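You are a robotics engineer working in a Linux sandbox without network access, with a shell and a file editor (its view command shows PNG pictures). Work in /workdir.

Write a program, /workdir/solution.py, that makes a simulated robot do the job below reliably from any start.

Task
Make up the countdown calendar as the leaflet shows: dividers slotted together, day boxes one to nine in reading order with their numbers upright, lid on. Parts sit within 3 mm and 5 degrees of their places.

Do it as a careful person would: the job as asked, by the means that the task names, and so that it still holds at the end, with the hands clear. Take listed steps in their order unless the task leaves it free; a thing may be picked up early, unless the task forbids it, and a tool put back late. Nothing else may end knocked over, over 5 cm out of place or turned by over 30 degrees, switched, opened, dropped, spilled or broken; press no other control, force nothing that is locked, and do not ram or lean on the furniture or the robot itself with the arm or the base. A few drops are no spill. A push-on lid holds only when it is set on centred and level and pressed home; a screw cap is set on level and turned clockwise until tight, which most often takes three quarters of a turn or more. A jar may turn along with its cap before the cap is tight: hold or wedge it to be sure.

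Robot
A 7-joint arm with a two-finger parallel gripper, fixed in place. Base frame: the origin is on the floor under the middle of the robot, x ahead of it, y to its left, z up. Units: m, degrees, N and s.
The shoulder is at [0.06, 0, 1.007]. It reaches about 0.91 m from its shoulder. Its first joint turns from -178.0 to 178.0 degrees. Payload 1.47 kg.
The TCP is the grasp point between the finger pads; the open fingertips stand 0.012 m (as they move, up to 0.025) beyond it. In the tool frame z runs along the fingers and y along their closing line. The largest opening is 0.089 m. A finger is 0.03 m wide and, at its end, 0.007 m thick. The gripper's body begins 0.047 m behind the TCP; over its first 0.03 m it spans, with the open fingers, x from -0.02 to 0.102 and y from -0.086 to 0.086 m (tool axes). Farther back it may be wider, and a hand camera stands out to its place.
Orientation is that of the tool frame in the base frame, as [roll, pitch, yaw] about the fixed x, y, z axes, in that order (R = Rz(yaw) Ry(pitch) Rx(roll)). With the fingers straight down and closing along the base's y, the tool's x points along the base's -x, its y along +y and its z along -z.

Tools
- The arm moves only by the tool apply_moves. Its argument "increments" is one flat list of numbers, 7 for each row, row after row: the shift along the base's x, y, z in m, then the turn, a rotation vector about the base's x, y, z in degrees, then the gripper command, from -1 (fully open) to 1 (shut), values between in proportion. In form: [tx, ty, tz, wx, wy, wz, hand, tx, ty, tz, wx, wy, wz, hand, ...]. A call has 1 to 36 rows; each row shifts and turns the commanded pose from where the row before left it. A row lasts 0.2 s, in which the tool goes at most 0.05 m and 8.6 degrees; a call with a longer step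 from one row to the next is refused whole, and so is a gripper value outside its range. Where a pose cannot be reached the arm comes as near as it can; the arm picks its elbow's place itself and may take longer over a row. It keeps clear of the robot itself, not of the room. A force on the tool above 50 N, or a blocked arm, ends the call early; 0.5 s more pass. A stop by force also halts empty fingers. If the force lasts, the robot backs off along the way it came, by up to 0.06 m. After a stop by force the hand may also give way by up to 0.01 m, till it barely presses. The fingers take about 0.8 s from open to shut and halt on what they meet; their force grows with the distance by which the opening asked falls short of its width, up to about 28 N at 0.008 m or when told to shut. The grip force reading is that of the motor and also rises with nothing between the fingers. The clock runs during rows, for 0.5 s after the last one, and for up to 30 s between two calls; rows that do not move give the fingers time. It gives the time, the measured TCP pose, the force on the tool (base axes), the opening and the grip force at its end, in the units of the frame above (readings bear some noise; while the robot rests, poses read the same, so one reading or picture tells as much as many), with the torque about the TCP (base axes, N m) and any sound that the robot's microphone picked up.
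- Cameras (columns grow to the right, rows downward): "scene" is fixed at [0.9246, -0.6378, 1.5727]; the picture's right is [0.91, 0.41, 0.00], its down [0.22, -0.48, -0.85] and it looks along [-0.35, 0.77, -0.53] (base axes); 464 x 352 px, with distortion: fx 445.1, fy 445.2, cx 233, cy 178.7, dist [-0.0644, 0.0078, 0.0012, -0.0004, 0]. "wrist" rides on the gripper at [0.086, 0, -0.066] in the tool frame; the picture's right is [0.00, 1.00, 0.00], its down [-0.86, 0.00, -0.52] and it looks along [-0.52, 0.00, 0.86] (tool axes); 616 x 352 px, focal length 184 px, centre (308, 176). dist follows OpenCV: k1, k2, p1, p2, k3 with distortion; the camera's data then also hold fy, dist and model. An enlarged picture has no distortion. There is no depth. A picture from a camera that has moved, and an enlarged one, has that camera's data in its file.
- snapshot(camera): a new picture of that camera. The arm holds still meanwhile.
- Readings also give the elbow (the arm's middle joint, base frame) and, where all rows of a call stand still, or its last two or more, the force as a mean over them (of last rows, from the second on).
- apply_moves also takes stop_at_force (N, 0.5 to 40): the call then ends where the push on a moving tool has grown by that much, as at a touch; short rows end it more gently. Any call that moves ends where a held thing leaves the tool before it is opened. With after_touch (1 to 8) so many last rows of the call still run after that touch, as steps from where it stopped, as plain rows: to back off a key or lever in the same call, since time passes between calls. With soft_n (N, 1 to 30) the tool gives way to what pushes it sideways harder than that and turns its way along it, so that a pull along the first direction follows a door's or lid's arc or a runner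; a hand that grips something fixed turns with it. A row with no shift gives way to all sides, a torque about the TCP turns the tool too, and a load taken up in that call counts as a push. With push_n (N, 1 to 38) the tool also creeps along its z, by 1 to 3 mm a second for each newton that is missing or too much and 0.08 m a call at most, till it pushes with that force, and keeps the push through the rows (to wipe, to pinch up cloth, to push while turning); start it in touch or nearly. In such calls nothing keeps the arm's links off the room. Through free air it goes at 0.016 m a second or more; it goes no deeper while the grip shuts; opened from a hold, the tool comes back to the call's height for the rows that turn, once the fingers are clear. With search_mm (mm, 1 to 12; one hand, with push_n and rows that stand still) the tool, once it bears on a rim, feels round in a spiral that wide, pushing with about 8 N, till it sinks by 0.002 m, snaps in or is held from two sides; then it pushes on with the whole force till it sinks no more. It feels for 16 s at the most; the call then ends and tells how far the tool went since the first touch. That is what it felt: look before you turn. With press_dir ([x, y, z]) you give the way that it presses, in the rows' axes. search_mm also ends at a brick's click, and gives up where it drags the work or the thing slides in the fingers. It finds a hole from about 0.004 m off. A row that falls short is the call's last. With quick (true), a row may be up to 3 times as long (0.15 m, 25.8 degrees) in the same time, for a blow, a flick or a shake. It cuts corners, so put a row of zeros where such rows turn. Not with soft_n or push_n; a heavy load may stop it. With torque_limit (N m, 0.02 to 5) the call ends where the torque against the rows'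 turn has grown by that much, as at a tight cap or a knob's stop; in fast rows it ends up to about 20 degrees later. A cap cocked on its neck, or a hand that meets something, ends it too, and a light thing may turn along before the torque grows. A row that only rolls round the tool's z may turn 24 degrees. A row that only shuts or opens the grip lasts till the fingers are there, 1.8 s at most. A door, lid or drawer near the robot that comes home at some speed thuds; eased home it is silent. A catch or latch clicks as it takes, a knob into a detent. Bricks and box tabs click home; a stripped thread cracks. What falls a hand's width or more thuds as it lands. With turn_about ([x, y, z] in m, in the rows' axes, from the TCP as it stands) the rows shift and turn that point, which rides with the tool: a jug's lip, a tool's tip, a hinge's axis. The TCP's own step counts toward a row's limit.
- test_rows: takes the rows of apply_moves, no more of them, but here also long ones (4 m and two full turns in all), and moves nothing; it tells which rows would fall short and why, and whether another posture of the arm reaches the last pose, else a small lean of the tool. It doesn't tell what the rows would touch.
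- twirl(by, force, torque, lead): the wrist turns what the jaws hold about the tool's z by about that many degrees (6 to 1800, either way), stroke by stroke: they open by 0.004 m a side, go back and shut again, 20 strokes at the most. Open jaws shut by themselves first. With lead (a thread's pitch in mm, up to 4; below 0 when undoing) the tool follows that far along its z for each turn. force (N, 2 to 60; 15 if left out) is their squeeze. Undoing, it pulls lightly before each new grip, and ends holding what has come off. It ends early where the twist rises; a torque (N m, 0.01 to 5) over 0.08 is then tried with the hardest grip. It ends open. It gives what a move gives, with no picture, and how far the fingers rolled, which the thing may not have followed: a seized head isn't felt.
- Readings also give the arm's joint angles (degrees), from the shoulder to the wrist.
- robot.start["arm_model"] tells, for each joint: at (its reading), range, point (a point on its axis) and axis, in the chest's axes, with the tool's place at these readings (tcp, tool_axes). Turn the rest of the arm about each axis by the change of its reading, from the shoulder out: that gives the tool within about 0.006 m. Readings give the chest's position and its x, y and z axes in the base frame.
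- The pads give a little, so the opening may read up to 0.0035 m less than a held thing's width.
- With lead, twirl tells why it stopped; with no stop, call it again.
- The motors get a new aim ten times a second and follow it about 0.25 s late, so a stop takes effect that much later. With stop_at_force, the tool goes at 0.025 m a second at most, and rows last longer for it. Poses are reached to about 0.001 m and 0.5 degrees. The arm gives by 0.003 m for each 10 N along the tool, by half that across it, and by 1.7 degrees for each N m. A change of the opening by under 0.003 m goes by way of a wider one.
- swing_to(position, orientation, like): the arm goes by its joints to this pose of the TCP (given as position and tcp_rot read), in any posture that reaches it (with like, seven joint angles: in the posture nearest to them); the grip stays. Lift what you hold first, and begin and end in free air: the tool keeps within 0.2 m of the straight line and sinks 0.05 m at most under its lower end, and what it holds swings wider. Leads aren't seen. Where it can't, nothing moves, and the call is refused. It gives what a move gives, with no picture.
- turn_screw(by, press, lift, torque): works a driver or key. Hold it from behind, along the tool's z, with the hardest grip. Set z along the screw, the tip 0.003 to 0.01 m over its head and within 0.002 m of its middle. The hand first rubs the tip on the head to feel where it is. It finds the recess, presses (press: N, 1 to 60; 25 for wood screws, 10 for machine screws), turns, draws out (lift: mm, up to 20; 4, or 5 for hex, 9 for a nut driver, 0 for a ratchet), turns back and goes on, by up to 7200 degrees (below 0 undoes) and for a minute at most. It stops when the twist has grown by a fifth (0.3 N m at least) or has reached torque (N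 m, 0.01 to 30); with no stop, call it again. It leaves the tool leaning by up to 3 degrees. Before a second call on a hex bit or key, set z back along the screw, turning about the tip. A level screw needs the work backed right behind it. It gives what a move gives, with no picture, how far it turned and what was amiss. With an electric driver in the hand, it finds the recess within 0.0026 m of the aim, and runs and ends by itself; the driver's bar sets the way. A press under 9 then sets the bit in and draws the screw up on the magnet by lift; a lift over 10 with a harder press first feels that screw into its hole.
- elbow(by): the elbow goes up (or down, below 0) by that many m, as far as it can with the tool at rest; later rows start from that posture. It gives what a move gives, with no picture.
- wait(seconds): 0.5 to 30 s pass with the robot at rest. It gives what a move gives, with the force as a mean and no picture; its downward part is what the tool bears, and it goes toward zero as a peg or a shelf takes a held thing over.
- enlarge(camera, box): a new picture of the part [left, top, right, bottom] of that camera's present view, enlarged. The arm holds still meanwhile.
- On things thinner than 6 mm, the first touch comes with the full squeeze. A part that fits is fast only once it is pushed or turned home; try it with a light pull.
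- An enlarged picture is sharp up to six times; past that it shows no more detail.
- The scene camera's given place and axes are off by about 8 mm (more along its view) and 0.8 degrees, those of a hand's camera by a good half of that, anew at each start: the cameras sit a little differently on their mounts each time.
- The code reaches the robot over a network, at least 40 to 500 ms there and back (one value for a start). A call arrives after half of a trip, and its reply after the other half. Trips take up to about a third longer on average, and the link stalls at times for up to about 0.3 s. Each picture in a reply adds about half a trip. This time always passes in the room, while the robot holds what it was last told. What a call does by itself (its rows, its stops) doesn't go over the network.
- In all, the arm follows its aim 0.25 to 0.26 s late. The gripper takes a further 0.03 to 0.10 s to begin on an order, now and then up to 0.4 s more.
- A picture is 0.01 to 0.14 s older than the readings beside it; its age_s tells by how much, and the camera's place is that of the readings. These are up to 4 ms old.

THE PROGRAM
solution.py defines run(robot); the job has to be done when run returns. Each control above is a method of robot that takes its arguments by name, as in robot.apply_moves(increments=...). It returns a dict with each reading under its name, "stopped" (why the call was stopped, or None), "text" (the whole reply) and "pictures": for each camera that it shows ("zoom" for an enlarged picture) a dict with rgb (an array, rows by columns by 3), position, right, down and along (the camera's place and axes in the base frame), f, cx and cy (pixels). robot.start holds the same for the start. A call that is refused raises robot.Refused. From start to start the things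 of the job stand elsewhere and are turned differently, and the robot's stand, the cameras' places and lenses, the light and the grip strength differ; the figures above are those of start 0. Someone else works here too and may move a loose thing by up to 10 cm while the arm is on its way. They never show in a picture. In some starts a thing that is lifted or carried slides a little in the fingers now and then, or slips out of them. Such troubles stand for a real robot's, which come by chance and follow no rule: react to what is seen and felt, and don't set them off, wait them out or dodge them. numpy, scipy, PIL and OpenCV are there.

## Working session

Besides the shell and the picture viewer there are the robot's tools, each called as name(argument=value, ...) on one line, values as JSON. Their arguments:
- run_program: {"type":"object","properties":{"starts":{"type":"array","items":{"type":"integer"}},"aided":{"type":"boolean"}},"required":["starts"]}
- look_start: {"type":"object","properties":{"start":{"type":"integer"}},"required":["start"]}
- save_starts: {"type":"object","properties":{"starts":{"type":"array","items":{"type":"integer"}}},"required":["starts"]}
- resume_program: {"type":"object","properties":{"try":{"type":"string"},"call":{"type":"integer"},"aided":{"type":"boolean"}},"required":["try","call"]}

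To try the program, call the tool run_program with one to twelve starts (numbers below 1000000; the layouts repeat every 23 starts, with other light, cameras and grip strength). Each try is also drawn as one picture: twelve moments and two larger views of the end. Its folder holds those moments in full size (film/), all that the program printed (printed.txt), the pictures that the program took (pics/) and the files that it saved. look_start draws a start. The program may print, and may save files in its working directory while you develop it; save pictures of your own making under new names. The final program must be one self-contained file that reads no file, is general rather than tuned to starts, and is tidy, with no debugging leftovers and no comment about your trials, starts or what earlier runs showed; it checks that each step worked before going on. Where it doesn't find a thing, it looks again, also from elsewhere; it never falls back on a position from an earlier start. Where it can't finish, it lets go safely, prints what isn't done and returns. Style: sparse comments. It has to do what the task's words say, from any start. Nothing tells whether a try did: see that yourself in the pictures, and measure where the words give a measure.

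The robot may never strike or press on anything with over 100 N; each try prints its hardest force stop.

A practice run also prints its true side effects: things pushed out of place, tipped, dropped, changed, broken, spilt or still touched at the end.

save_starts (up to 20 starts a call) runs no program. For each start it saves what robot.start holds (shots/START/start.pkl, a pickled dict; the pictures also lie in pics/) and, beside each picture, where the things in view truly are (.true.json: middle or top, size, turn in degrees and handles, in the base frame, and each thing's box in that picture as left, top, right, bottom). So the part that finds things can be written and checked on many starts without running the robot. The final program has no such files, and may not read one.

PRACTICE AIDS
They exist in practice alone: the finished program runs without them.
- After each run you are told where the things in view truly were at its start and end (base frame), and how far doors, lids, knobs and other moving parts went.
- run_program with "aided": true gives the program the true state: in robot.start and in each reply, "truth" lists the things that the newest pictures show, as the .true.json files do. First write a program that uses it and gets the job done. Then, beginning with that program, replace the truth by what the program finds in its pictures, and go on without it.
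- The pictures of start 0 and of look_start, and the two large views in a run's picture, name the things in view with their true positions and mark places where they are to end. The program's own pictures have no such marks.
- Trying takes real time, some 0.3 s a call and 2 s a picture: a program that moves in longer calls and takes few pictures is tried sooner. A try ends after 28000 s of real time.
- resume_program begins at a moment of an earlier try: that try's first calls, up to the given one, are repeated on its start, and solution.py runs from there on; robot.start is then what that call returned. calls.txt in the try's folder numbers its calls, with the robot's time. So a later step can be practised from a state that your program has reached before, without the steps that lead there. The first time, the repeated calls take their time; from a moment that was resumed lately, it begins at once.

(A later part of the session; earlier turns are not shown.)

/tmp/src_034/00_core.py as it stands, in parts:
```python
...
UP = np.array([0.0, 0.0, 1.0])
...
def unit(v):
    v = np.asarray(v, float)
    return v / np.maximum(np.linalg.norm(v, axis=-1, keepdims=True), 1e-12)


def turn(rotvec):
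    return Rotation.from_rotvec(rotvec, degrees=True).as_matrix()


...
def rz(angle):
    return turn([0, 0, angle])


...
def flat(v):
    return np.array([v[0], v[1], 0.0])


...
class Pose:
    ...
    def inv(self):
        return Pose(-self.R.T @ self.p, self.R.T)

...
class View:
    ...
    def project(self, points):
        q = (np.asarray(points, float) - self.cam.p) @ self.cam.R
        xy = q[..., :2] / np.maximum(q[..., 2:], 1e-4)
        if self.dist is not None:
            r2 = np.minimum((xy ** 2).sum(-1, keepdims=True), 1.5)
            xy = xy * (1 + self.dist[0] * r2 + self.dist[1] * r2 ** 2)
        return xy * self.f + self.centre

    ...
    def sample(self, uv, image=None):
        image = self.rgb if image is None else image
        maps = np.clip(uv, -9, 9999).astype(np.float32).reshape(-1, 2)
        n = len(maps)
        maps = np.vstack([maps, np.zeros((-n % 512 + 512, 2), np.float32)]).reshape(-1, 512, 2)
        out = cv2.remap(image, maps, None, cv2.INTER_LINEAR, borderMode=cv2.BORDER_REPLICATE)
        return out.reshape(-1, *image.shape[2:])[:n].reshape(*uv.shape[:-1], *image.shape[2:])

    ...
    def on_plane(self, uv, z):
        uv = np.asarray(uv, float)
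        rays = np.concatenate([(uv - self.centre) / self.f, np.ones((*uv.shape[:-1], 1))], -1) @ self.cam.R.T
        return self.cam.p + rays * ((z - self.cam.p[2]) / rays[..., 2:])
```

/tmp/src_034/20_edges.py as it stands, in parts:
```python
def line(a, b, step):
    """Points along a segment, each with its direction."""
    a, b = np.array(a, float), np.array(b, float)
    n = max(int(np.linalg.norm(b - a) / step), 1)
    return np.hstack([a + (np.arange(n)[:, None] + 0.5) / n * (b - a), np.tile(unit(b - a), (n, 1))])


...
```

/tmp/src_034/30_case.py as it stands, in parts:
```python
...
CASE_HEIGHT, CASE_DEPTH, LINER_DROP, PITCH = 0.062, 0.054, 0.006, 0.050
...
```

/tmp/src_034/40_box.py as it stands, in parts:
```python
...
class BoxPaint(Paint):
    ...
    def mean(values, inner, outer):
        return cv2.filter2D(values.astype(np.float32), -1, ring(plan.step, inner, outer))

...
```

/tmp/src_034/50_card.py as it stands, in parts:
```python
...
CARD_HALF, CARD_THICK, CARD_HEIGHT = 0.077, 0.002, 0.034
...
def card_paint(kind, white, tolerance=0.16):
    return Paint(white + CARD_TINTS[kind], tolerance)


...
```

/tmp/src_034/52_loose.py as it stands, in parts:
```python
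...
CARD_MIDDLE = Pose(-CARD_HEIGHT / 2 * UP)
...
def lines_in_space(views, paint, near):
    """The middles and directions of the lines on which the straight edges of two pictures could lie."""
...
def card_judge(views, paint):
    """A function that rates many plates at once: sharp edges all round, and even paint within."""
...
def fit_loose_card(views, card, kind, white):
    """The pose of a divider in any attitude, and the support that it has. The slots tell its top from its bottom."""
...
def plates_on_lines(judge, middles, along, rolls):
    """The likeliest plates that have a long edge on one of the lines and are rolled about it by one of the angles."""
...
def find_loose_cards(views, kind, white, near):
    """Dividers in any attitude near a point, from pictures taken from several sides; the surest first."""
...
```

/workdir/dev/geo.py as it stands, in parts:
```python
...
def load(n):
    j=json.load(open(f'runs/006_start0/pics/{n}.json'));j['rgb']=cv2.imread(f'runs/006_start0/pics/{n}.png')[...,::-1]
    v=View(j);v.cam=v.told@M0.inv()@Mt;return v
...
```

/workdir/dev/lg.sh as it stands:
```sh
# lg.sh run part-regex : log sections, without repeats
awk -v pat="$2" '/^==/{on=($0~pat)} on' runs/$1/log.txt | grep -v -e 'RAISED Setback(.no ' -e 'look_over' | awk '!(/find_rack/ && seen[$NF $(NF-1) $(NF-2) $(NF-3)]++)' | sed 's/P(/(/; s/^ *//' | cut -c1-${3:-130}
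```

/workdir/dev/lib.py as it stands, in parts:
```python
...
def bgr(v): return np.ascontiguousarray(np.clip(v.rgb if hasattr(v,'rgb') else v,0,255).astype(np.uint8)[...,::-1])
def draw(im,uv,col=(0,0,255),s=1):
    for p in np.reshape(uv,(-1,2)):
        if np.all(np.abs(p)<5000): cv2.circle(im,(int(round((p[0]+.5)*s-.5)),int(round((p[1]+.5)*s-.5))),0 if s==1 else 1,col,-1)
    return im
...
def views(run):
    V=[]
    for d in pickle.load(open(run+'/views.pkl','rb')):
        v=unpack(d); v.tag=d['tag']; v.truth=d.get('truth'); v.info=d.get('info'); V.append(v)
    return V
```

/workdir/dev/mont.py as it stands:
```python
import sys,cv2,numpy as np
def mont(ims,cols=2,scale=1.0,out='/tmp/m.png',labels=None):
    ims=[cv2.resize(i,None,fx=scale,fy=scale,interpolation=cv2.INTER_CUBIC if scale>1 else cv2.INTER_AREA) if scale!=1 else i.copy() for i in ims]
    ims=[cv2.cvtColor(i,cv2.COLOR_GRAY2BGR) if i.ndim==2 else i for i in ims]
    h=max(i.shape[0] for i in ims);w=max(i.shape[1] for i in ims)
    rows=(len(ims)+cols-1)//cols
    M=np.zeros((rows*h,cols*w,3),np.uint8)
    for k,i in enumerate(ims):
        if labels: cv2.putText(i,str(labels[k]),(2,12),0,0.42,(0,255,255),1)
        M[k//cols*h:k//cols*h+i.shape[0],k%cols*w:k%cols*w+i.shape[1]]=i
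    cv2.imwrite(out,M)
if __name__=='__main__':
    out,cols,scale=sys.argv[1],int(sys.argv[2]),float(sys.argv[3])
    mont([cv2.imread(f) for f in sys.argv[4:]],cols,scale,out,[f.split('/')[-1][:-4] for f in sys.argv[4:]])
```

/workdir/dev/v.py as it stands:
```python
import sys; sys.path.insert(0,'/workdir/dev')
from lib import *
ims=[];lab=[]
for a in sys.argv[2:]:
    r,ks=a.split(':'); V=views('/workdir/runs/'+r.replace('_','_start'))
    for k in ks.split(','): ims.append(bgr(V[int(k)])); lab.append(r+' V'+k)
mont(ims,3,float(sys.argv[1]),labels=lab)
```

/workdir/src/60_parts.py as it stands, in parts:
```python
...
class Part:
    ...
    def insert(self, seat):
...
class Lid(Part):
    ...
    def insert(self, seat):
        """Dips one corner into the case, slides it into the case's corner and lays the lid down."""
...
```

View /tmp/m.png

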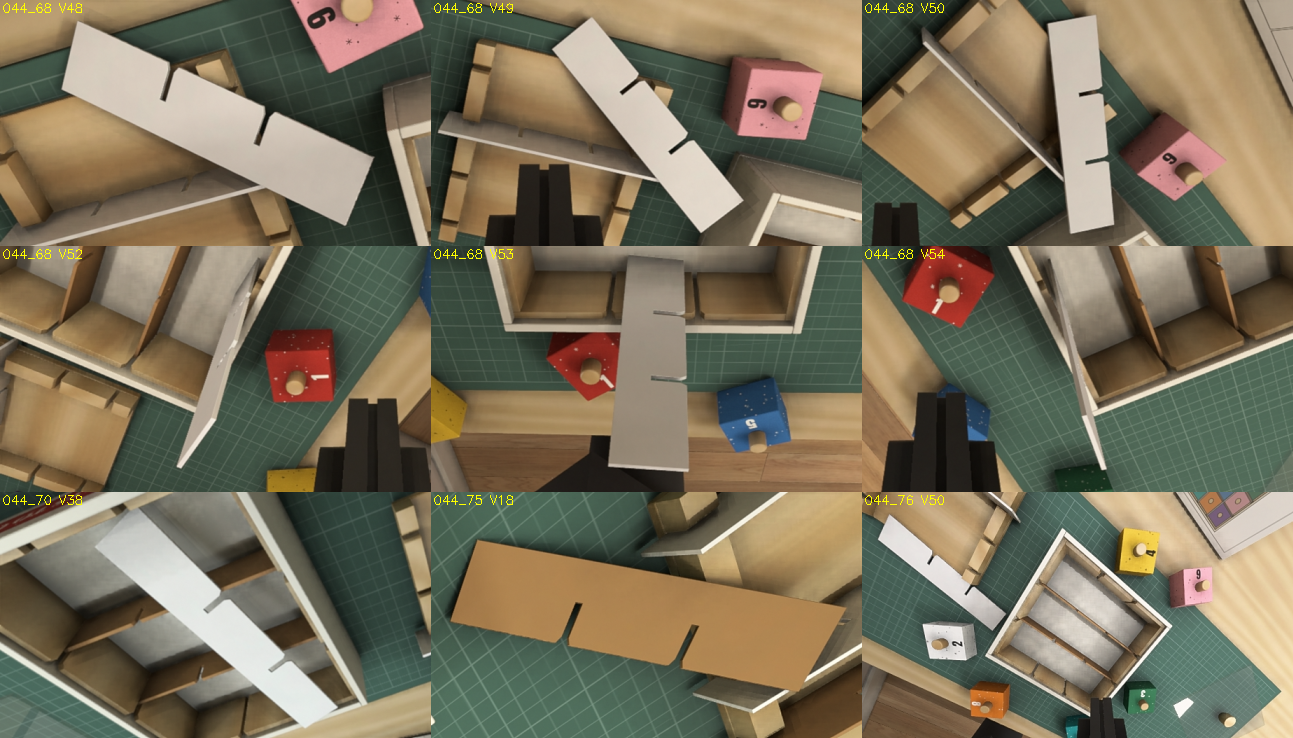

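```bash
cd /workdir && F="grep -v -e ^confirm -e ^fell_home.False -e ^measure.ERR"; sh dev/lg.sh 044_start74 grey 150 | $F | tail -72 | head -42; python3 dev/v.py 0.7 044_74:65,66,67,69,70,71,75,76,77
```

```text
put_aside done (75.2 -17.4 22.6 y-84.8 t89.9) slant 55 j7 130 model 132
attempt RAISED Setback('a grey divider has to be grasped anew') 
locate (504.9 213.0 833.2 y-129.5 t89.9) ERR [-0.1 1.0 0.2] yaw 84.3 tilt 90.1/90 sup 0.71 V42
choose_grasp 25 (-10.8 0.0 8.1 y0.0 t25.0) 2 tumbled slant 65 roll -156
unwind UNWOUND (90.4 -9.9 -52.7 119 64.2 5.6 -68.9)
pick (-10.6 0.0 8.2 y0.0 t25.0) open 1.9
lower bears: part (-25.1 -0.6 -20.4 y-90.2 t0.1) F [-1.0 -0.6 2.4]
thread in off seat (0.6 -0.1 -0.4 y-0.2 t0.1)
lies_flush True -2.7
seated True ERR [1.4 34.2 0.6] yaw 89.7 tilt 0.0/0 sup 0.78 V43
== a grey divider call 272 view 44 t 477
find_rack True --g-
locate (357.1 477.1 788.4 y-45.0 t0.0) ERR [0.1 -0.9 0.4] yaw 0.0 tilt 0.0/0 sup 0.78 V44
choose_grasp 0 (0.0 0.0 5.5 y0.0 t0.0) 2
!! short 278 attempt/pick (379.8 454.2 859.9 y-45.2 t0.2) P(378.9 455.3 839.9 y-45.0 t0.0) (175 -71.8 -89.7 99.8 -71.8 87.1 -40.1)
pick RAISED Setback('a move was stopped: the arm fell short') 
!! short 284 attempt/locate/search (350.6 477.6 947.8 y-165.4 t5.7) P(358.6 517.2 974.1 y-151.9 t0.0) (175 -51 -92.3 101 -54.7 76.6 77.8)
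!! short 285 attempt/locate/search/unwind (351.7 476.6 993.3 y-165.5 t5.7) P(350.6 477.6 1008.4 y-165.4 t5.7) (176 -43.6 -93.3 96.3 -46.6 78.3 73.3)
unwind UNWOUND (57.8 -14.5 1.8 125 0.7 69.5 31.4)
measure  moved None sup 0.31 V51
locate (357.4 477.4 789.1 y-45.0 t0.2) ERR [0.5 -0.5 1.1] yaw -0.0 tilt 0.2/0 sup 0.89 V54
choose_grasp 0 (0.0 0.0 10.5 y0.0 t0.0) 2 tumbled slant 0 roll -77
pick (-0.8 -0.0 10.9 y0.0 t0.3) open 2.1
DROP sight hand at [24.9 -0.3 64.3]
sight RAISED Setback('a grey divider slipped out of the fingers') 
locate (442.3 302.7 798.0 y72.3 t90.0) ERR [0.3 -0.3 1.0] yaw -11.1 tilt 90.0/93 sup 0.88 V61
choose_grasp 18 (15.3 13.3 -17.0 y-40.0 t90.0) 34 tumbled slant 50 roll -152
pick (14.9 13.4 -17.0 y-40.0 t90.0) open 34.3
lower bears: part (-16.8 -75.8 22.9 y-5.8 t90.0) F [2.3 2.3 2.3]
put_aside done (-16.7 -76.1 22.7 y-5.9 t90.0) slant 44 j7 1.8 model -7.26
attempt RAISED Setback('a grey divider has to be grasped anew') 
locate (397.6 235.9 833.3 y-48.5 t90.0) ERR [0.3 -0.4 0.3] yaw 82.5 tilt 90.0/90 sup 0.84 V65
choose_grasp 50 (53.7 -0.0 9.0 y180.0 t20.0) 2 tumbled slant 70 roll 157
pick (53.5 0.0 9.3 y-180.0 t20.3) open 2.2
lower bears: part (25.5 -0.5 4.9 y90.2 t0.4) F [0.2 0.2 1.8]
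thread CAUGHT off seat (-0.5 -0.5 24.9 y0.2 t0.4)
caught_side [-1.0 0.0 0.0]
lower bears: part (24.7 -1.3 4.6 y89.9 t0.3) F [-0.1 -1.5 1.8]
thread CAUGHT off seat (-1.3 0.3 24.6 y-0.1 t0.3)
caught_side [-1.0 0.0 0.0]
lower bears: part (25.3 -0.9 4.5 y89.7 t0.5) F [-2.5 -1.0 2.5]
thread CAUGHT off seat (-0.9 -0.3 24.5 y-0.3 t0.5)
```

View /tmp/m.png

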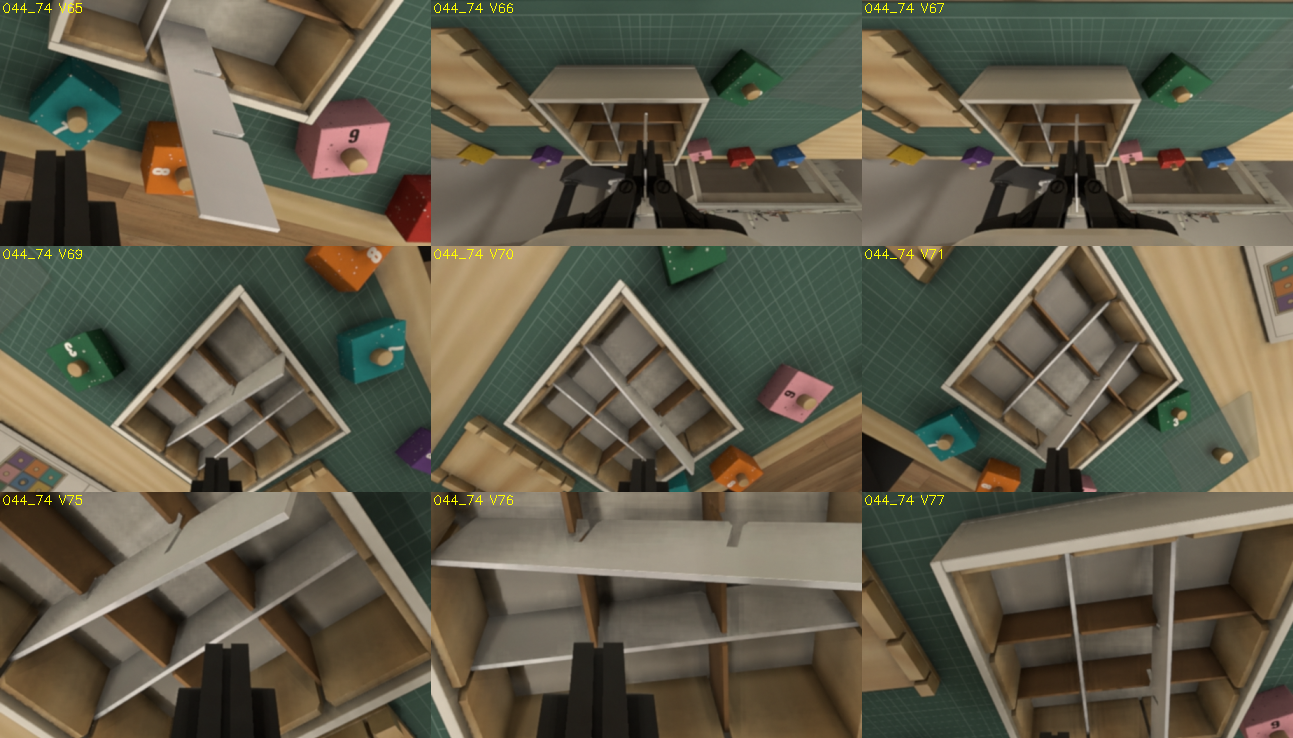

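```bash
cd /workdir && cat > dev/t_slot.py <<'EOF'
import sys,re; sys.path.insert(0,'/workdir/dev')
from lib import *
# collects the measured cards (with their close views) of the given runs
out=[]
for run in sorted(glob.glob('runs/044_*')+glob.glob('runs/03[01]_*')+glob.glob('runs/029_*')):
    if not os.path.exists(run+'/views.pkl'): continue
    V=views(run); groups=[]
    ends=[int(m) for m in re.findall(r'measure ERR.* V(\d+)',open(run+'/log.txt').read())]
    for e in ends:
        g=[v for v in V[e-2:e+1] if v.tag.endswith('measure')]
        if len(g)<2: continue
        kind='grey' if 'grey' in g[-1].info['part'] else 'brown'; white=g[-1].info['white']
        T=[t for t in g[-1].truth if t['name']=='divider']
        near=g[-1].on_plane(np.array([g[-1].size/2]),0.79)[0]
        cards=find_loose_cards(g,kind,white,near)
        if not cards: print(run,e,'none'); continue
        c=cards[0]; m=c(CARD_MIDDLE.p); t=min(T,key=lambda t:np.linalg.norm(t['centre']-m))
        out.append((run,e,len(g),kind,(c.p,c.R),t))
        print(run[5:],e,kind,'%.1f'%(1e3*np.linalg.norm(t['centre']-m)),'tilt %.0f/%d'%(c.tilt,t['tilt']),flush=True)
pickle.dump(out,open('/tmp/slots.pkl','wb'))
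EOF
time python3 dev/t_slot.py > /tmp/o1; wc -l /tmp/o1; grep -c none /tmp/o1; cat src/20_edges.py | sed -n 1,120p
```

```text
128 /tmp/o1
0


def line(a, b, step):
    """Points along a segment, each with its direction."""
    a, b = np.array(a, float), np.array(b, float)
    n = max(int(np.linalg.norm(b - a) / step), 1)
    return np.hstack([a + (np.arange(n)[:, None] + 0.5) / n * (b - a), np.tile(unit(b - a), (n, 1))])


def square(half, z, step, gap=0.0):
    """Edge points of a square, anticlockwise from above."""
    side = line([-half + gap, -half, z], [half - gap, -half, z], step)
    return np.vstack([np.hstack([side[:, :3] @ rz(a).T, side[:, 3:] @ rz(a).T]) for a in (0, 90, 180, 270)])


def placed(pose, edges):
    return np.hstack([pose(edges[:, :3]), edges[:, 3:] @ pose.R.T])


def across(view, edges):
    """Pixels of edge points, and unit normals that point to the left of each edge as the camera sees it."""
    uv = view.project(edges[:, :3])
    along = unit(view.project(edges[:, :3] + 1e-4 * edges[:, 3:]) - uv)
    return uv, np.stack([along[:, 1], -along[:, 0]], -1)


def profiles(view, uv, normal, reach, image=None, spread=1.5):
    """The picture along each normal in half-pixel steps, averaged a little along the edge."""
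    steps = np.arange(-np.ceil(reach * 2), np.ceil(reach * 2) + 1) / 2
    along = np.stack([-normal[:, 1], normal[:, 0]], -1)
    grid = uv[:, None] + steps[None, :, None] * normal[:, None]
    return steps, sum(view.sample(grid + s * spread * along[:, None], image) for s in (-1, -0.5, 0, 0.5, 1)) / 5


def slope(profile):
    """Change per pixel along the profiles, smoothed."""
    kernel = np.array([-1, -3, -4, 0, 4, 3, 1], np.float32) / 13
    padded = np.concatenate([profile[:, :1]] * 3 + [profile] + [profile[:, -1:]] * 3, 1)
    return sum(k * padded[:, i:i + profile.shape[1]] for i, k in enumerate(kernel) if k)


def peaks(steps, strength, reach, fits=1.0):
    """Offset and worth of the best local maximum in each row; nearer ones and those that fit are preferred."""
    middle = strength[:, 1:-1]
    worth = (strength * fits)[:, 1:-1]
    top = (middle >= strength[:, :-2]) & (middle >= strength[:, 2:]) & (np.abs(steps[1:-1]) <= reach)
    i = np.argmax(np.where(top, worth * np.exp(-0.7 * (steps[1:-1] / reach) ** 2), -1e9), 1)
    rows = np.arange(len(strength))
    a, b, c = (strength[rows, i + k] for k in (0, 1, 2))
    offset = steps[i + 1] + np.clip(0.25 * (a - c) / np.minimum(a - 2 * b + c, -1e-6), -0.5, 0.5)
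    return offset, np.where(top.any(1), worth[rows, i], 0)


def solve(residuals, n, scale, prior=None, rounds=6):
    """Robust Gauss-Newton from zero. residuals(x) gives errors and weights; prior gives each unknown's spread."""
    x = np.zeros(n)
    stiffness = np.zeros(n) + 1e-9 if prior is None else 1 / np.asarray(prior, float) ** 2
    r0, weight = residuals(x)
    J = np.column_stack([(residuals(x + 0.01 * e)[0] - r0) / 0.01 for e in np.eye(n)])
    for k in range(rounds):
        r = r0 + J @ x
        w = weight / (1 + (r / (scale * max(3 - k, 1))) ** 2) ** 2
        x = -np.linalg.solve((J.T * w) @ J + np.diag(stiffness), (J.T * w) @ r0)
    return x, r0 + J @ x


class Plan:
    """A grid on a level plane, for looking at pictures from straight above."""

    def __init__(self, frame, half_x, half_y, step):
        self.frame, self.step = frame, step
        self.middle = np.array([round(half_x / step), round(half_y / step)])
        x, y = np.meshgrid(*(np.arange(-m, m + 1) * step for m in self.middle))
        self.points = frame(np.stack([x, y, 0 * x], -1))

    def of(self, view):
        """The picture laid on the grid, and where it is valid."""
        uv = view.project(self.points)
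        blur = 0.45 * self.step / max(view.pixel_size(self.frame.p), 1e-5)
        image = cv2.GaussianBlur(view.rgb, (0, 0), min(blur, 6)) if blur > 0.6 else view.rgb
        valid = view.inside(uv, 1)
        if view.tool is not None:
            coarse = self.points[::3, ::3]
            hidden = hidden_by_hand(view, coarse.reshape(-1, 3)).reshape(coarse.shape[:2])
            hidden = cv2.dilate(hidden.astype(np.uint8), np.ones((3, 3), np.uint8))
            valid &= hidden.repeat(3, 0).repeat(3, 1)[:valid.shape[0], :valid.shape[1]] == 0
        return view.sample(uv, image), valid

    def point(self, column, row):
        return self.frame([*((np.array([column, row]) - self.middle) * self.step), 0])

    def turned(self, image, angle):
        """The image on this grid turned about its middle, and a function from its pixels to points."""
        R = rz(angle)[:2, :2]
        M = np.column_stack([R, self.middle - R @ self.middle])
        out = cv2.warpAffine(image, M, image.shape[1::-1], flags=cv2.INTER_LINEAR | cv2.WARP_INVERSE_MAP)
        return out, lambda column, row: self.point(*(M @ [column, row, 1]))


def shifted(image, dx, dy):
    return cv2.warpAffine(image, np.array([[1, 0, -dx], [0, 1, -dy]], float), image.shape[1::-1])


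def best_pixel(score):
    _, value, _, where = cv2.minMaxLoc(score.astype(np.float32))
    return value, where


def tint(rgb):
    """Colour without brightness: red against green, and blue against both."""
    log = np.log(np.asarray(rgb, np.float32) + 8)
    return np.stack([log[..., 0] - log[..., 1], log[..., 2] - (log[..., 0] + log[..., 1]) / 2], -1)


class Paint:
    """Tells how much a colour is like that of one part."""

    def __init__(self, tint, tolerance):
        self.tint, self.tolerance = np.asarray(tint), tolerance

real	4m41.940s
user	4m15.905s
sys	0m1.074s
```

```bash
cd /workdir && cat > /tmp/t.py <<'EOF'
import sys,re; sys.path.insert(0,'/workdir/dev')
from lib import *
D=pickle.load(open('/tmp/slots.pkl','rb')); last=None
def per(views,plate):
    x, z = np.meshgrid([-PITCH / 2, PITCH / 2], np.linspace(0.004, 0.012, 5))
    signs = []
    for view in views:
        left, *middle, right = (view.sample(view.project(plate(np.stack([x + dx, 0 * x, z], -1)))) for dx in (-0.005, -0.001, 0, 0.001, 0.005))
        apart = np.max([np.minimum(*(np.linalg.norm(m - side, axis=-1) for side in (left, right))) for m in middle], 0)
        signs.append(np.tanh(apart / np.sqrt(left.mean(-1) + 20) / 2).mean(0))
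    return np.array(signs)
out=[]
for run,e,n,kind,c,t in D:
    if run!=last: V=views(run); last=run
    g=V[e-n+1:e+1]; plate=Pose(*c)@CARD_MIDDLE; over=Pose(R=turn([180,0,0]))
    fac=np.array([abs(unit(v.cam.p-plate.p)@plate.R[:,1]) for v in g])
    a,b=per(g,plate),per(g,plate@over)
    if kind=='grey': a,b=b,a
    out.append((run[5:],e,kind,plate.tilt,t['tilt'],fac,a,b,np.linalg.norm(plate.p-t['centre'])))
pickle.dump(out,open('/tmp/slots2.pkl','wb'))
for run,e,kind,tilt,tt,fac,a,b,err in out:
    old=[np.sort(s,0)[-2:].mean(0).min() for s in (a,b)]
    w=fac**2/(fac**2).sum(); new=[(w@s).min() for s in (a,b)]
    if old[1]>0.45*old[0] or new[1]>0.45*new[0] or abs(tilt-tt)>8: print(run,e,kind,'err %.0f tilt %.0f/%d'%(err*1e3,tilt,tt),fac,'old',np.array(old),'new',np.array(new))
EOF
python3 /tmp/t.py
```

```text
030_start14 36 brown err 34 tilt 26/90 [0.34 0.14 0.02] old [0.7  0.65] new [0.21 0.44]
030_start16 70 brown err 1 tilt 1/0 [0.06 0.32 0.06] old [0.58 0.27] new [0.4  0.17]
030_start22 68 brown err 3 tilt 4/0 [0.1  0.36 0.09] old [0.56 0.23] new [0.6  0.29]
030_start9 48 brown err 50 tilt 1/90 [0.   0.51 0.35] old [0.68 0.62] new [0.47 0.49]
030_start9 90 brown err 18 tilt 169/0 [0.   0.45 0.3 ] old [0.56 0.4 ] new [0.33 0.28]
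031_start14 30 brown err 46 tilt 5/90 [0.07 0.58 0.42] old [0.95 0.8 ] new [0.97 0.84]
031_start3 30 brown err 55 tilt 90/90 [0.44 0.56 0.05] old [0.86 0.41] new [0.85 0.38]
031_start5 18 brown err 67 tilt 39/0 [0.41 0.01 0.11] old [0.38 0.23] new [0.15 0.15]
031_start5 25 brown err 1 tilt 174/0 [0.05 0.59 0.43] old [0.94 0.28] new [0.95 0.18]
044_start68 62 grey err 1 tilt 180/180 [0.4  0.59 0.01] old [1. 1.] new [1. 1.]
044_start68 70 grey err 1 tilt 179/180 [0.41 0.59 0.02] old [1.   0.99] new [1. 1.]
044_start68 78 grey err 1 tilt 1/180 [0.4  0.59 0.02] old [0.94 0.61] new [0.96 0.75]
044_start69 68 grey err 85 tilt 114/4 [0.15 0.01 0.18] old [0.45 0.19] new [0.43 0.16]
```

```bash
cd /workdir && cat > /tmp/t.py <<'EOF'
import sys,re; sys.path.insert(0,'/workdir/dev')
from lib import *
D=pickle.load(open('/tmp/slots.pkl','rb')); S=pickle.load(open('/tmp/slots2.pkl','rb')); ims=[]
for (run,e,n,kind,c,t),s in zip(D,S):
    if (run[5:],e) in (('044_start68',54),('031_start5',25),('044_start68',78)):
        print(s); c=Pose(*c); print(c.R)
        for v in views(run)[e-n+1:e+1]:
            im=bgr(v); draw(im,v.project(c(line([-.077,0,0],[.077,0,0],.002)[:,:3]))); draw(im,v.project(c(line([-.077,0,-.034],[.077,0,-.034],.002)[:,:3])),(255,0,0)); ims.append(im)
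mont(ims,3,0.7)
EOF
python3 /tmp/t.py;  sh dev/lg.sh 031_start5 brown 150 | sed -n 1,24p
```

```text
('031_start5', 25, 'brown', np.float64(174.3895796510592), 0, array([0.05, 0.59, 0.43]), array([[0.35, 0.18],
       [0.99, 0.99],
       [1.  , 0.88]], dtype=float32), array([[0.36, 0.36],
       [0.2 , 0.24],
       [0.15, 0.24]], dtype=float32), np.float64(0.000758315647531094))
[[-0.7   0.71  0.07]
 [ 0.71  0.7   0.07]
 [-0.    0.1  -1.  ]]
('044_start68', 54, 'grey', np.float64(90.03582126031043), 90, array([0.13, 0.67, 0.05]), array([[0.08, 0.17],
       [1.  , 1.  ],
       [0.11, 0.07]], dtype=float32), array([[0.04, 0.06],
       [0.1 , 0.06],
       [0.2 , 0.19]], dtype=float32), np.float64(0.00040550356310111655))
[[-0.09  0.75 -0.65]
 [-0.07  0.65  0.76]
 [ 0.99  0.11 -0.  ]]
('044_start68', 78, 'grey', np.float64(0.6812414737862383), 180, array([0.4 , 0.59, 0.02]), array([[0.88, 0.97],
       [1.  , 1.  ],
       [0.1 , 0.23]], dtype=float32), array([[0.22, 1.  ],
       [1.  , 0.99],
       [0.17, 0.32]], dtype=float32), np.float64(0.0010254749761480634))
[[-0.69  0.73  0.01]
 [-0.73 -0.69  0.01]
 [ 0.01 -0.    1.  ]]
== brown divider call 40 view 12 t 73.4
!! 41 stopped in row 1: the held thing left the tool; the commanded pose is now the measured one open 0.0001
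!! 43 stopped in row 2: the held thing left the tool; the commanded pose is now the measured one open 0.0001
locate RAISED Setback('a move was stopped: None')
measure ERR [0.6 0.1 0.2] yaw -0.2 tilt 0.2/0 moved [0.1 0.3 -0.0] sup 0.82 V18
locate (329.6 448.0 788.2 y134.8 t0.2) ERR [0.6 0.1 0.2] yaw -0.2 tilt 0.2/0 sup 0.82 V18 cpu10
choose_grasp 0 (0.0 0.0 10.5 y180.0 t0.0) 2 tumbled slant 0 roll -76
confirm (329.6 448.0 788.2 y134.8 t0.2) ERR [0.6 0.1 0.2] yaw -0.2 tilt 0.2/0 sup 0.50 0.82 V18
pick (-0.3 -0.0 10.8 y180.0 t0.1) open 1.1 cpu11
!! 72 stopped in row 2: the held thing left the tool; the commanded pose is now the measured one open 0
measure ERR [0.6 -0.3 0.4] yaw -0.2 tilt 0.2/0 moved [-0.1 -0.2 0.2] sup 0.79 V25
locate (329.6 447.7 788.4 y134.8 t0.2) ERR [0.6 -0.3 0.4] yaw -0.2 tilt 0.2/0 sup 0.79 V25 cpu11
choose_grasp 0 (0.0 0.0 10.5 y180.0 t0.0) 2 tumbled slant 0 roll -76
confirm (329.6 447.7 788.4 y134.8 t0.2) ERR [0.6 -0.3 0.4] yaw -0.2 tilt 0.2/0 sup 0.38 0.79 V25
pick (0.7 -0.0 11.2 y-180.0 t0.1) open 2.2 cpu11
in hand ERR [0.9 -0.4 0.3] yaw -0.1 tilt 0.4/0 V26
lower bears: part (-0.3 25.6 -19.0 y-0.1 t0.1) F [0.8 -1.2 1.9]
thread in off seat (-0.3 0.6 1.0 y-0.1 t0.1)
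lies_flush True -1.9
seated True ERR [-0.3 1.0 -67.3] yaw 0.0 tilt 0.0/0 sup 0.95 V27
level_lid (741.5 139.1 750.7 y34.1 t0.0) ERR [-0.5 0.1 0.2] yaw 0.1 tilt 0.0/0 sup 0.95 0.72 V31
locate (741.5 139.1 750.7 y34.1 t0.0) ERR [-0.5 0.1 0.2] yaw 0.1 tilt 0.0/0 sup 0.72 V31
choose_grasp 0 (0.0 0.0 30.8 y135.0 t0.0) 22.8
confirm (741.6 139.3 750.6 y34.1 t0.0) ERR [-0.4 0.3 0.1] yaw 0.1 tilt 0.0/0 sup 0.94 0.72 V32
```

View /tmp/m.png

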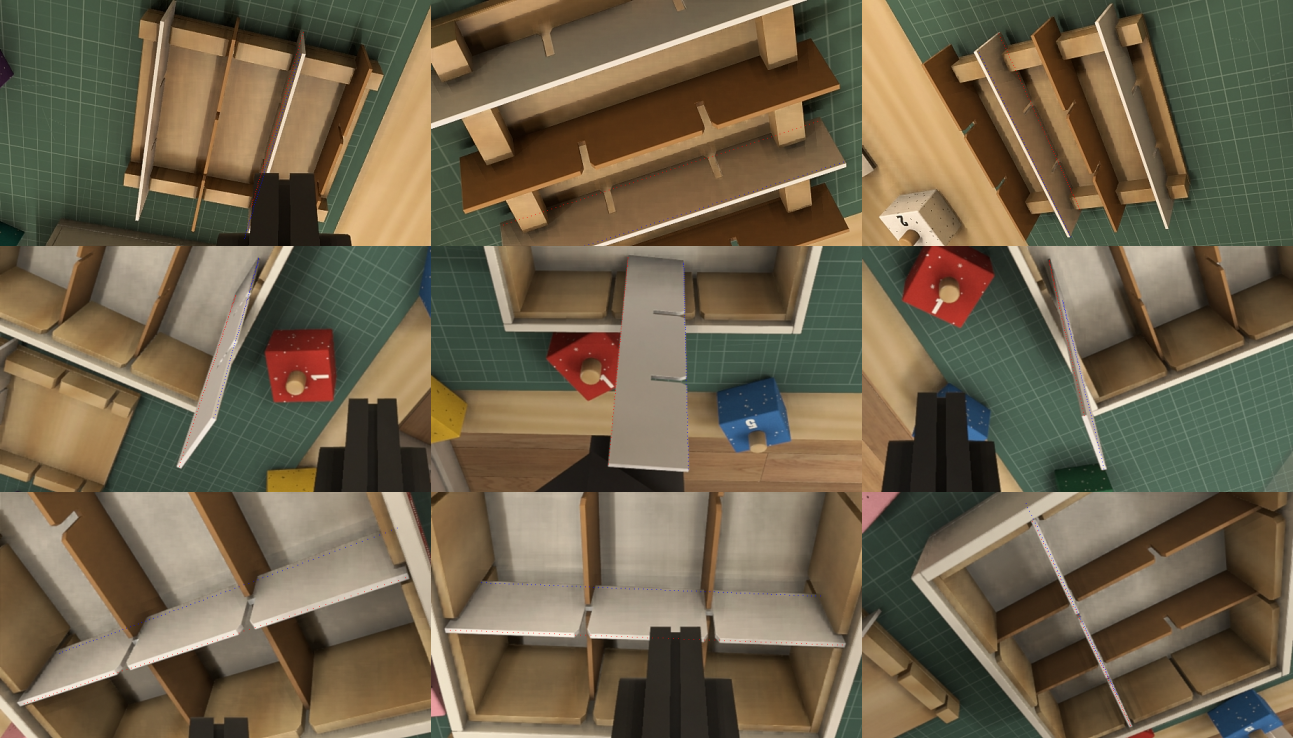

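```bash
cd /workdir && cat > /tmp/t.py <<'EOF'
import sys,re; sys.path.insert(0,'/workdir/dev')
from lib import *
V=views('runs/044_start74'); white=V[70].info['white']; case=Pose(*V[70].info['case'])
print([t for t in V[70].truth if t['name']=='divider'][-1])
seat=case@Pose(R=rz(90))@Pose([0,-PITCH/2,CARD_HEIGHT-CASE_DEPTH])
paint=card_paint('grey',white,0.22)
for g in (V[69:72],V[79:82],V[82:85],V[86:89],V[92:95]):
    t=np.array([t for t in g[0].truth if t['name']=='divider'][-1]['centre'])
    print([v.tag[-7:] for v in g],t)
    judge=card_judge(g,paint)
    for s in (20,-20):
        pl=Pose(t,seat.R@turn([0,s,0]))
        c,sup=fit_loose_card(g,pl@CARD_MIDDLE.inv(),'grey',white); p=c@CARD_MIDDLE
        print('  ',s,'%.2f'%sup,(p.p-t)*1e3,'%.0f'%c.tilt,judge(p.p[None],p.R[None,:,0],p.R[None,:,2],0.071,True))
    near=flat(seat.p)+0.808*UP
    for c in find_loose_cards(g,'grey',white,near): print('   found',case.inv()(c(CARD_MIDDLE.p))*1e3,'%.0f'%c.tilt)
EOF
python3 /tmp/t.py
```

```text
{'name': 'divider', 'centre': [0.483, 0.263, 0.8], 'size': [0.154, 0.002, 0.034], 'yaw': 45.0, 'tilt': 20, 'foot_top_z': [0.758, 0.842]}
['/search', '/search', '/search'] [0.48 0.26 0.8 ]
   20 0.65 [ 0.48 -0.42  1.81] 20 [0.82]
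   -20 0.26 [ 0.    0.13 -2.11] 159 [0.23]
['/search', '/search', '/search'] [0.48 0.26 0.8 ]
   20 0.54 [ 0.42 -0.47  1.06] 20 [0.78]
   -20 0.23 [-0.01  0.08 -1.61] 159 [0.23]
['/search', '/search', '/search'] [0.48 0.26 0.8 ]
   20 0.66 [ 0.43 -0.29  1.25] 20 [0.53]
   -20 0.24 [-0.04  0.11  0.29] 162 [0.12]
['/search', '/search', '/search'] [0.48 0.26 0.8 ]
   20 0.67 [-0.1   0.17  2.21] 20 [0.83]
   -20 0.25 [ 0.46 -0.05  0.03] 158 [0.19]
   found [ 81.57  -3.85 -84.38] 179
   found [ 82.29  -3.25 -55.33] 179
['/search', '/search', '/search'] [0.48 0.26 0.8 ]
   20 0.66 [-0.11  0.27  1.63] 20 [0.61]
   -20 0.23 [-0.15 -0.49  0.21] 161 [0.11]
```

```bash
cd /workdir && cat > /tmp/t.py <<'EOF'
import sys,re; sys.path.insert(0,'/workdir/dev')
from lib import *
V=views('runs/044_start74'); white=V[70].info['white']; case=Pose(*V[70].info['case'])
seat=case@Pose(R=rz(90))@Pose([0,-PITCH/2,CARD_HEIGHT-CASE_DEPTH])
paint=card_paint('grey',white,0.22)
for g in (V[69:72],V[79:82],V[82:85],V[86:89],V[92:95]):
    t=np.array([t for t in g[0].truth if t['name']=='divider'][-1]['centre'])
    judge=card_judge(g,paint); pl=Pose(t,seat.R@turn([0,20,0]))
    near=flat(seat.p)+0.808*UP
    m,a=lines_in_space(g,paint,near); q=pl.inv()(m)
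    ok=(np.abs(a@pl.R[:,0])>0.998)&(np.abs(q[:,1])<0.004)&(np.abs(np.abs(q[:,2])-0.017)<0.006)
    level=unit(np.cross(a,UP)); print(len(m),ok.sum())
    for sec in [(25,155),(205,335)]:
        an=np.radians(np.arange(*sec,4))[:,None,None]; ups=np.cos(an)*level+np.sin(an)*np.cross(a,level)
        sc=np.array([judge(m+CARD_HEIGHT/2*up,a,up,0.03,False) for up in ups]).max(0)
        rank=np.argsort(np.argsort(-sc)); print('  ',sec,rank[ok],sc[ok],(q[ok][:,1:]*1e3).round(1).tolist(),'top %.2f 60th %.2f'%(sc.max(),np.sort(sc)[-min(60,len(sc))]))
        for p in plates_on_lines(judge,m,a,np.arange(*sec,4)): print('       ',case.inv()(p.p)*1e3,judge(p.p[None],p.R[None,:,0],p.R[None,:,2],0.071,True)) if sec[0]==25 else 0
EOF
python3 /tmp/t.py
```

```text
817 9
   (25, 155) [ 43  77 119  80  56  85  60  16 391] [0.66 0.62 0.56 0.61 0.65 0.61 0.64 0.7  0.36] [[-0.4, 20.7], [1.0, 17.6], [-2.0, 17.8], [-0.7, 14.7], [-0.3, 21.0], [0.9, 17.5], [-2.0, 18.0], [-0.8, 14.4], [-0.9, -18.6]] top 0.82 60th 0.64
        [  73.72   -4.48 -106.65] [1.14]
        [ 82.33  -3.99 -85.22] [1.06]
        [-41.49  47.72 -48.84] [1.05]
        [ 81.77  58.13 -79.3 ] [1.05]
        [-60.76  59.25 -89.82] [1.01]
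   (205, 335) [ 56  51  70  44  68  55  94  50 247] [0.56 0.57 0.52 0.63 0.54 0.56 0.47 0.58 0.36] [[-0.4, 20.7], [1.0, 17.6], [-2.0, 17.8], [-0.7, 14.7], [-0.3, 21.0], [0.9, 17.5], [-2.0, 18.0], [-0.8, 14.4], [-0.9, -18.6]] top 0.74 60th 0.54
863 10
   (25, 155) [ 29  51 115  65  43  76  81  75  10 364] [0.68 0.66 0.55 0.64 0.66 0.62 0.61 0.62 0.71 0.37] [[-0.8, 19.8], [0.6, 16.7], [0.7, 16.7], [-2.5, 16.8], [-1.1, 13.6], [-0.2, 20.9], [1.1, 17.6], [-1.9, 18.0], [-0.7, 14.4], [-0.8, -18.7]] top 0.76 60th 0.65
        [ 81.89  -7.21 -84.82] [1.07]
        [ 81.76  58.15 -79.72] [1.05]
        [ 75.25  -3.73 -74.63] [1.03]
        [-38.13  45.99 -42.8 ] [1.03]
        [-62.98  58.17 -87.62] [1.]
   (205, 335) [ 63  71  96  86  46 121  64 123  62 240] [0.54 0.53 0.48 0.49 0.6  0.45 0.53 0.45 0.54 0.36] [[-0.8, 19.8], [0.6, 16.7], [0.7, 16.7], [-2.5, 16.8], [-1.1, 13.6], [-0.2, 20.9], [1.1, 17.6], [-1.9, 18.0], [-0.7, 14.4], [-0.8, -18.7]] top 0.73 60th 0.55
687 12
   (25, 155) [ 83  73 140  92 563  88 109 139 102 128 103 352] [0.55 0.57 0.48 0.54 0.2  0.55 0.52 0.49 0.53 0.5  0.52 0.32] [[-0.5, 20.2], [0.8, 17.8], [-1.9, 17.8], [-0.5, 15.3], [-0.7, -18.4], [-0.4, 20.0], [0.9, 17.6], [-2.1, 18.2], [-0.7, 15.7], [-0.9, 19.5], [0.4, 17.0], [1.5, 18.3]] top 0.77 60th 0.62
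        [-82.22 -37.8  -57.67] [1.]
        [-14.16 -21.1  -62.16] [1.]
        [-82.35 -37.89 -61.96] [0.99]
        [-83.28  21.22 -72.62] [0.99]
        [ 15.16  83.38 -39.84] [0.95]
   (205, 335) [157 159 172 124 254 155 166 214 144 183 199 293] [0.4  0.4  0.39 0.42 0.34 0.4  0.39 0.36 0.41 0.38 0.37 0.31] [[-0.5, 20.2], [0.8, 17.8], [-1.9, 17.8], [-0.5, 15.3], [-0.7, -18.4], [-0.4, 20.0], [0.9, 17.6], [-2.1, 18.2], [-0.7, 15.7], [-0.9, 19.5], [0.4, 17.0], [1.5, 18.3]] top 0.76 60th 0.60
800 8
   (25, 155) [ 45 101  70  64  44  95  40  36] [0.67 0.59 0.63 0.65 0.67 0.6  0.67 0.68] [[0.4, 21.0], [1.8, 18.0], [-1.3, 18.0], [0.1, 14.9], [0.5, 21.3], [1.8, 17.9], [-1.2, 18.4], [0.0, 14.9]] top 0.83 60th 0.66
        [  72.54   -3.76 -103.92] [1.14]
        [ 81.83  -7.26 -84.47] [1.05]
        [ 73.85   3.09 -71.42] [1.03]
        [-39.02  46.22 -44.57] [1.03]
        [-167.9   -11.46  -88.56] [1.01]
   (205, 335) [ 71  46  78  57  89  49 100  51] [0.53 0.61 0.51 0.59 0.49 0.6  0.47 0.6 ] [[0.4, 21.0], [1.8, 18.0], [-1.3, 18.0], [0.1, 14.9], [0.5, 21.3], [1.8, 17.9], [-1.2, 18.4], [0.0, 14.9]] top 0.74 60th 0.58
614 9
   (25, 155) [ 95  91 132  96 455  85 101  94 233] [0.52 0.52 0.47 0.52 0.23 0.53 0.51 0.52 0.37] [[0.2, 20.7], [1.6, 18.2], [-1.1, 18.3], [0.2, 15.7], [0.1, -17.8], [1.7, 18.0], [0.1, 16.0], [0.9, 17.0], [2.0, 18.3]] top 0.77 60th 0.60
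        [-13.44 -33.86 -72.87] [1.02]
        [-14.19 -18.76 -61.54] [1.01]
        [-83.44 -36.18 -76.22] [0.96]
        [-15.55 -13.92 -64.03] [0.94]
        [-13.79  -9.88 -60.72] [0.93]
   (205, 335) [178 138 180 141 313 151 152 176 269] [0.37 0.39 0.37 0.39 0.29 0.39 0.39 0.37 0.32] [[0.2, 20.7], [1.6, 18.2], [-1.1, 18.3], [0.2, 15.7], [0.1, -17.8], [1.7, 18.0], [0.1, 16.0], [0.9, 17.0], [2.0, 18.3]] top 0.76 60th 0.56
```

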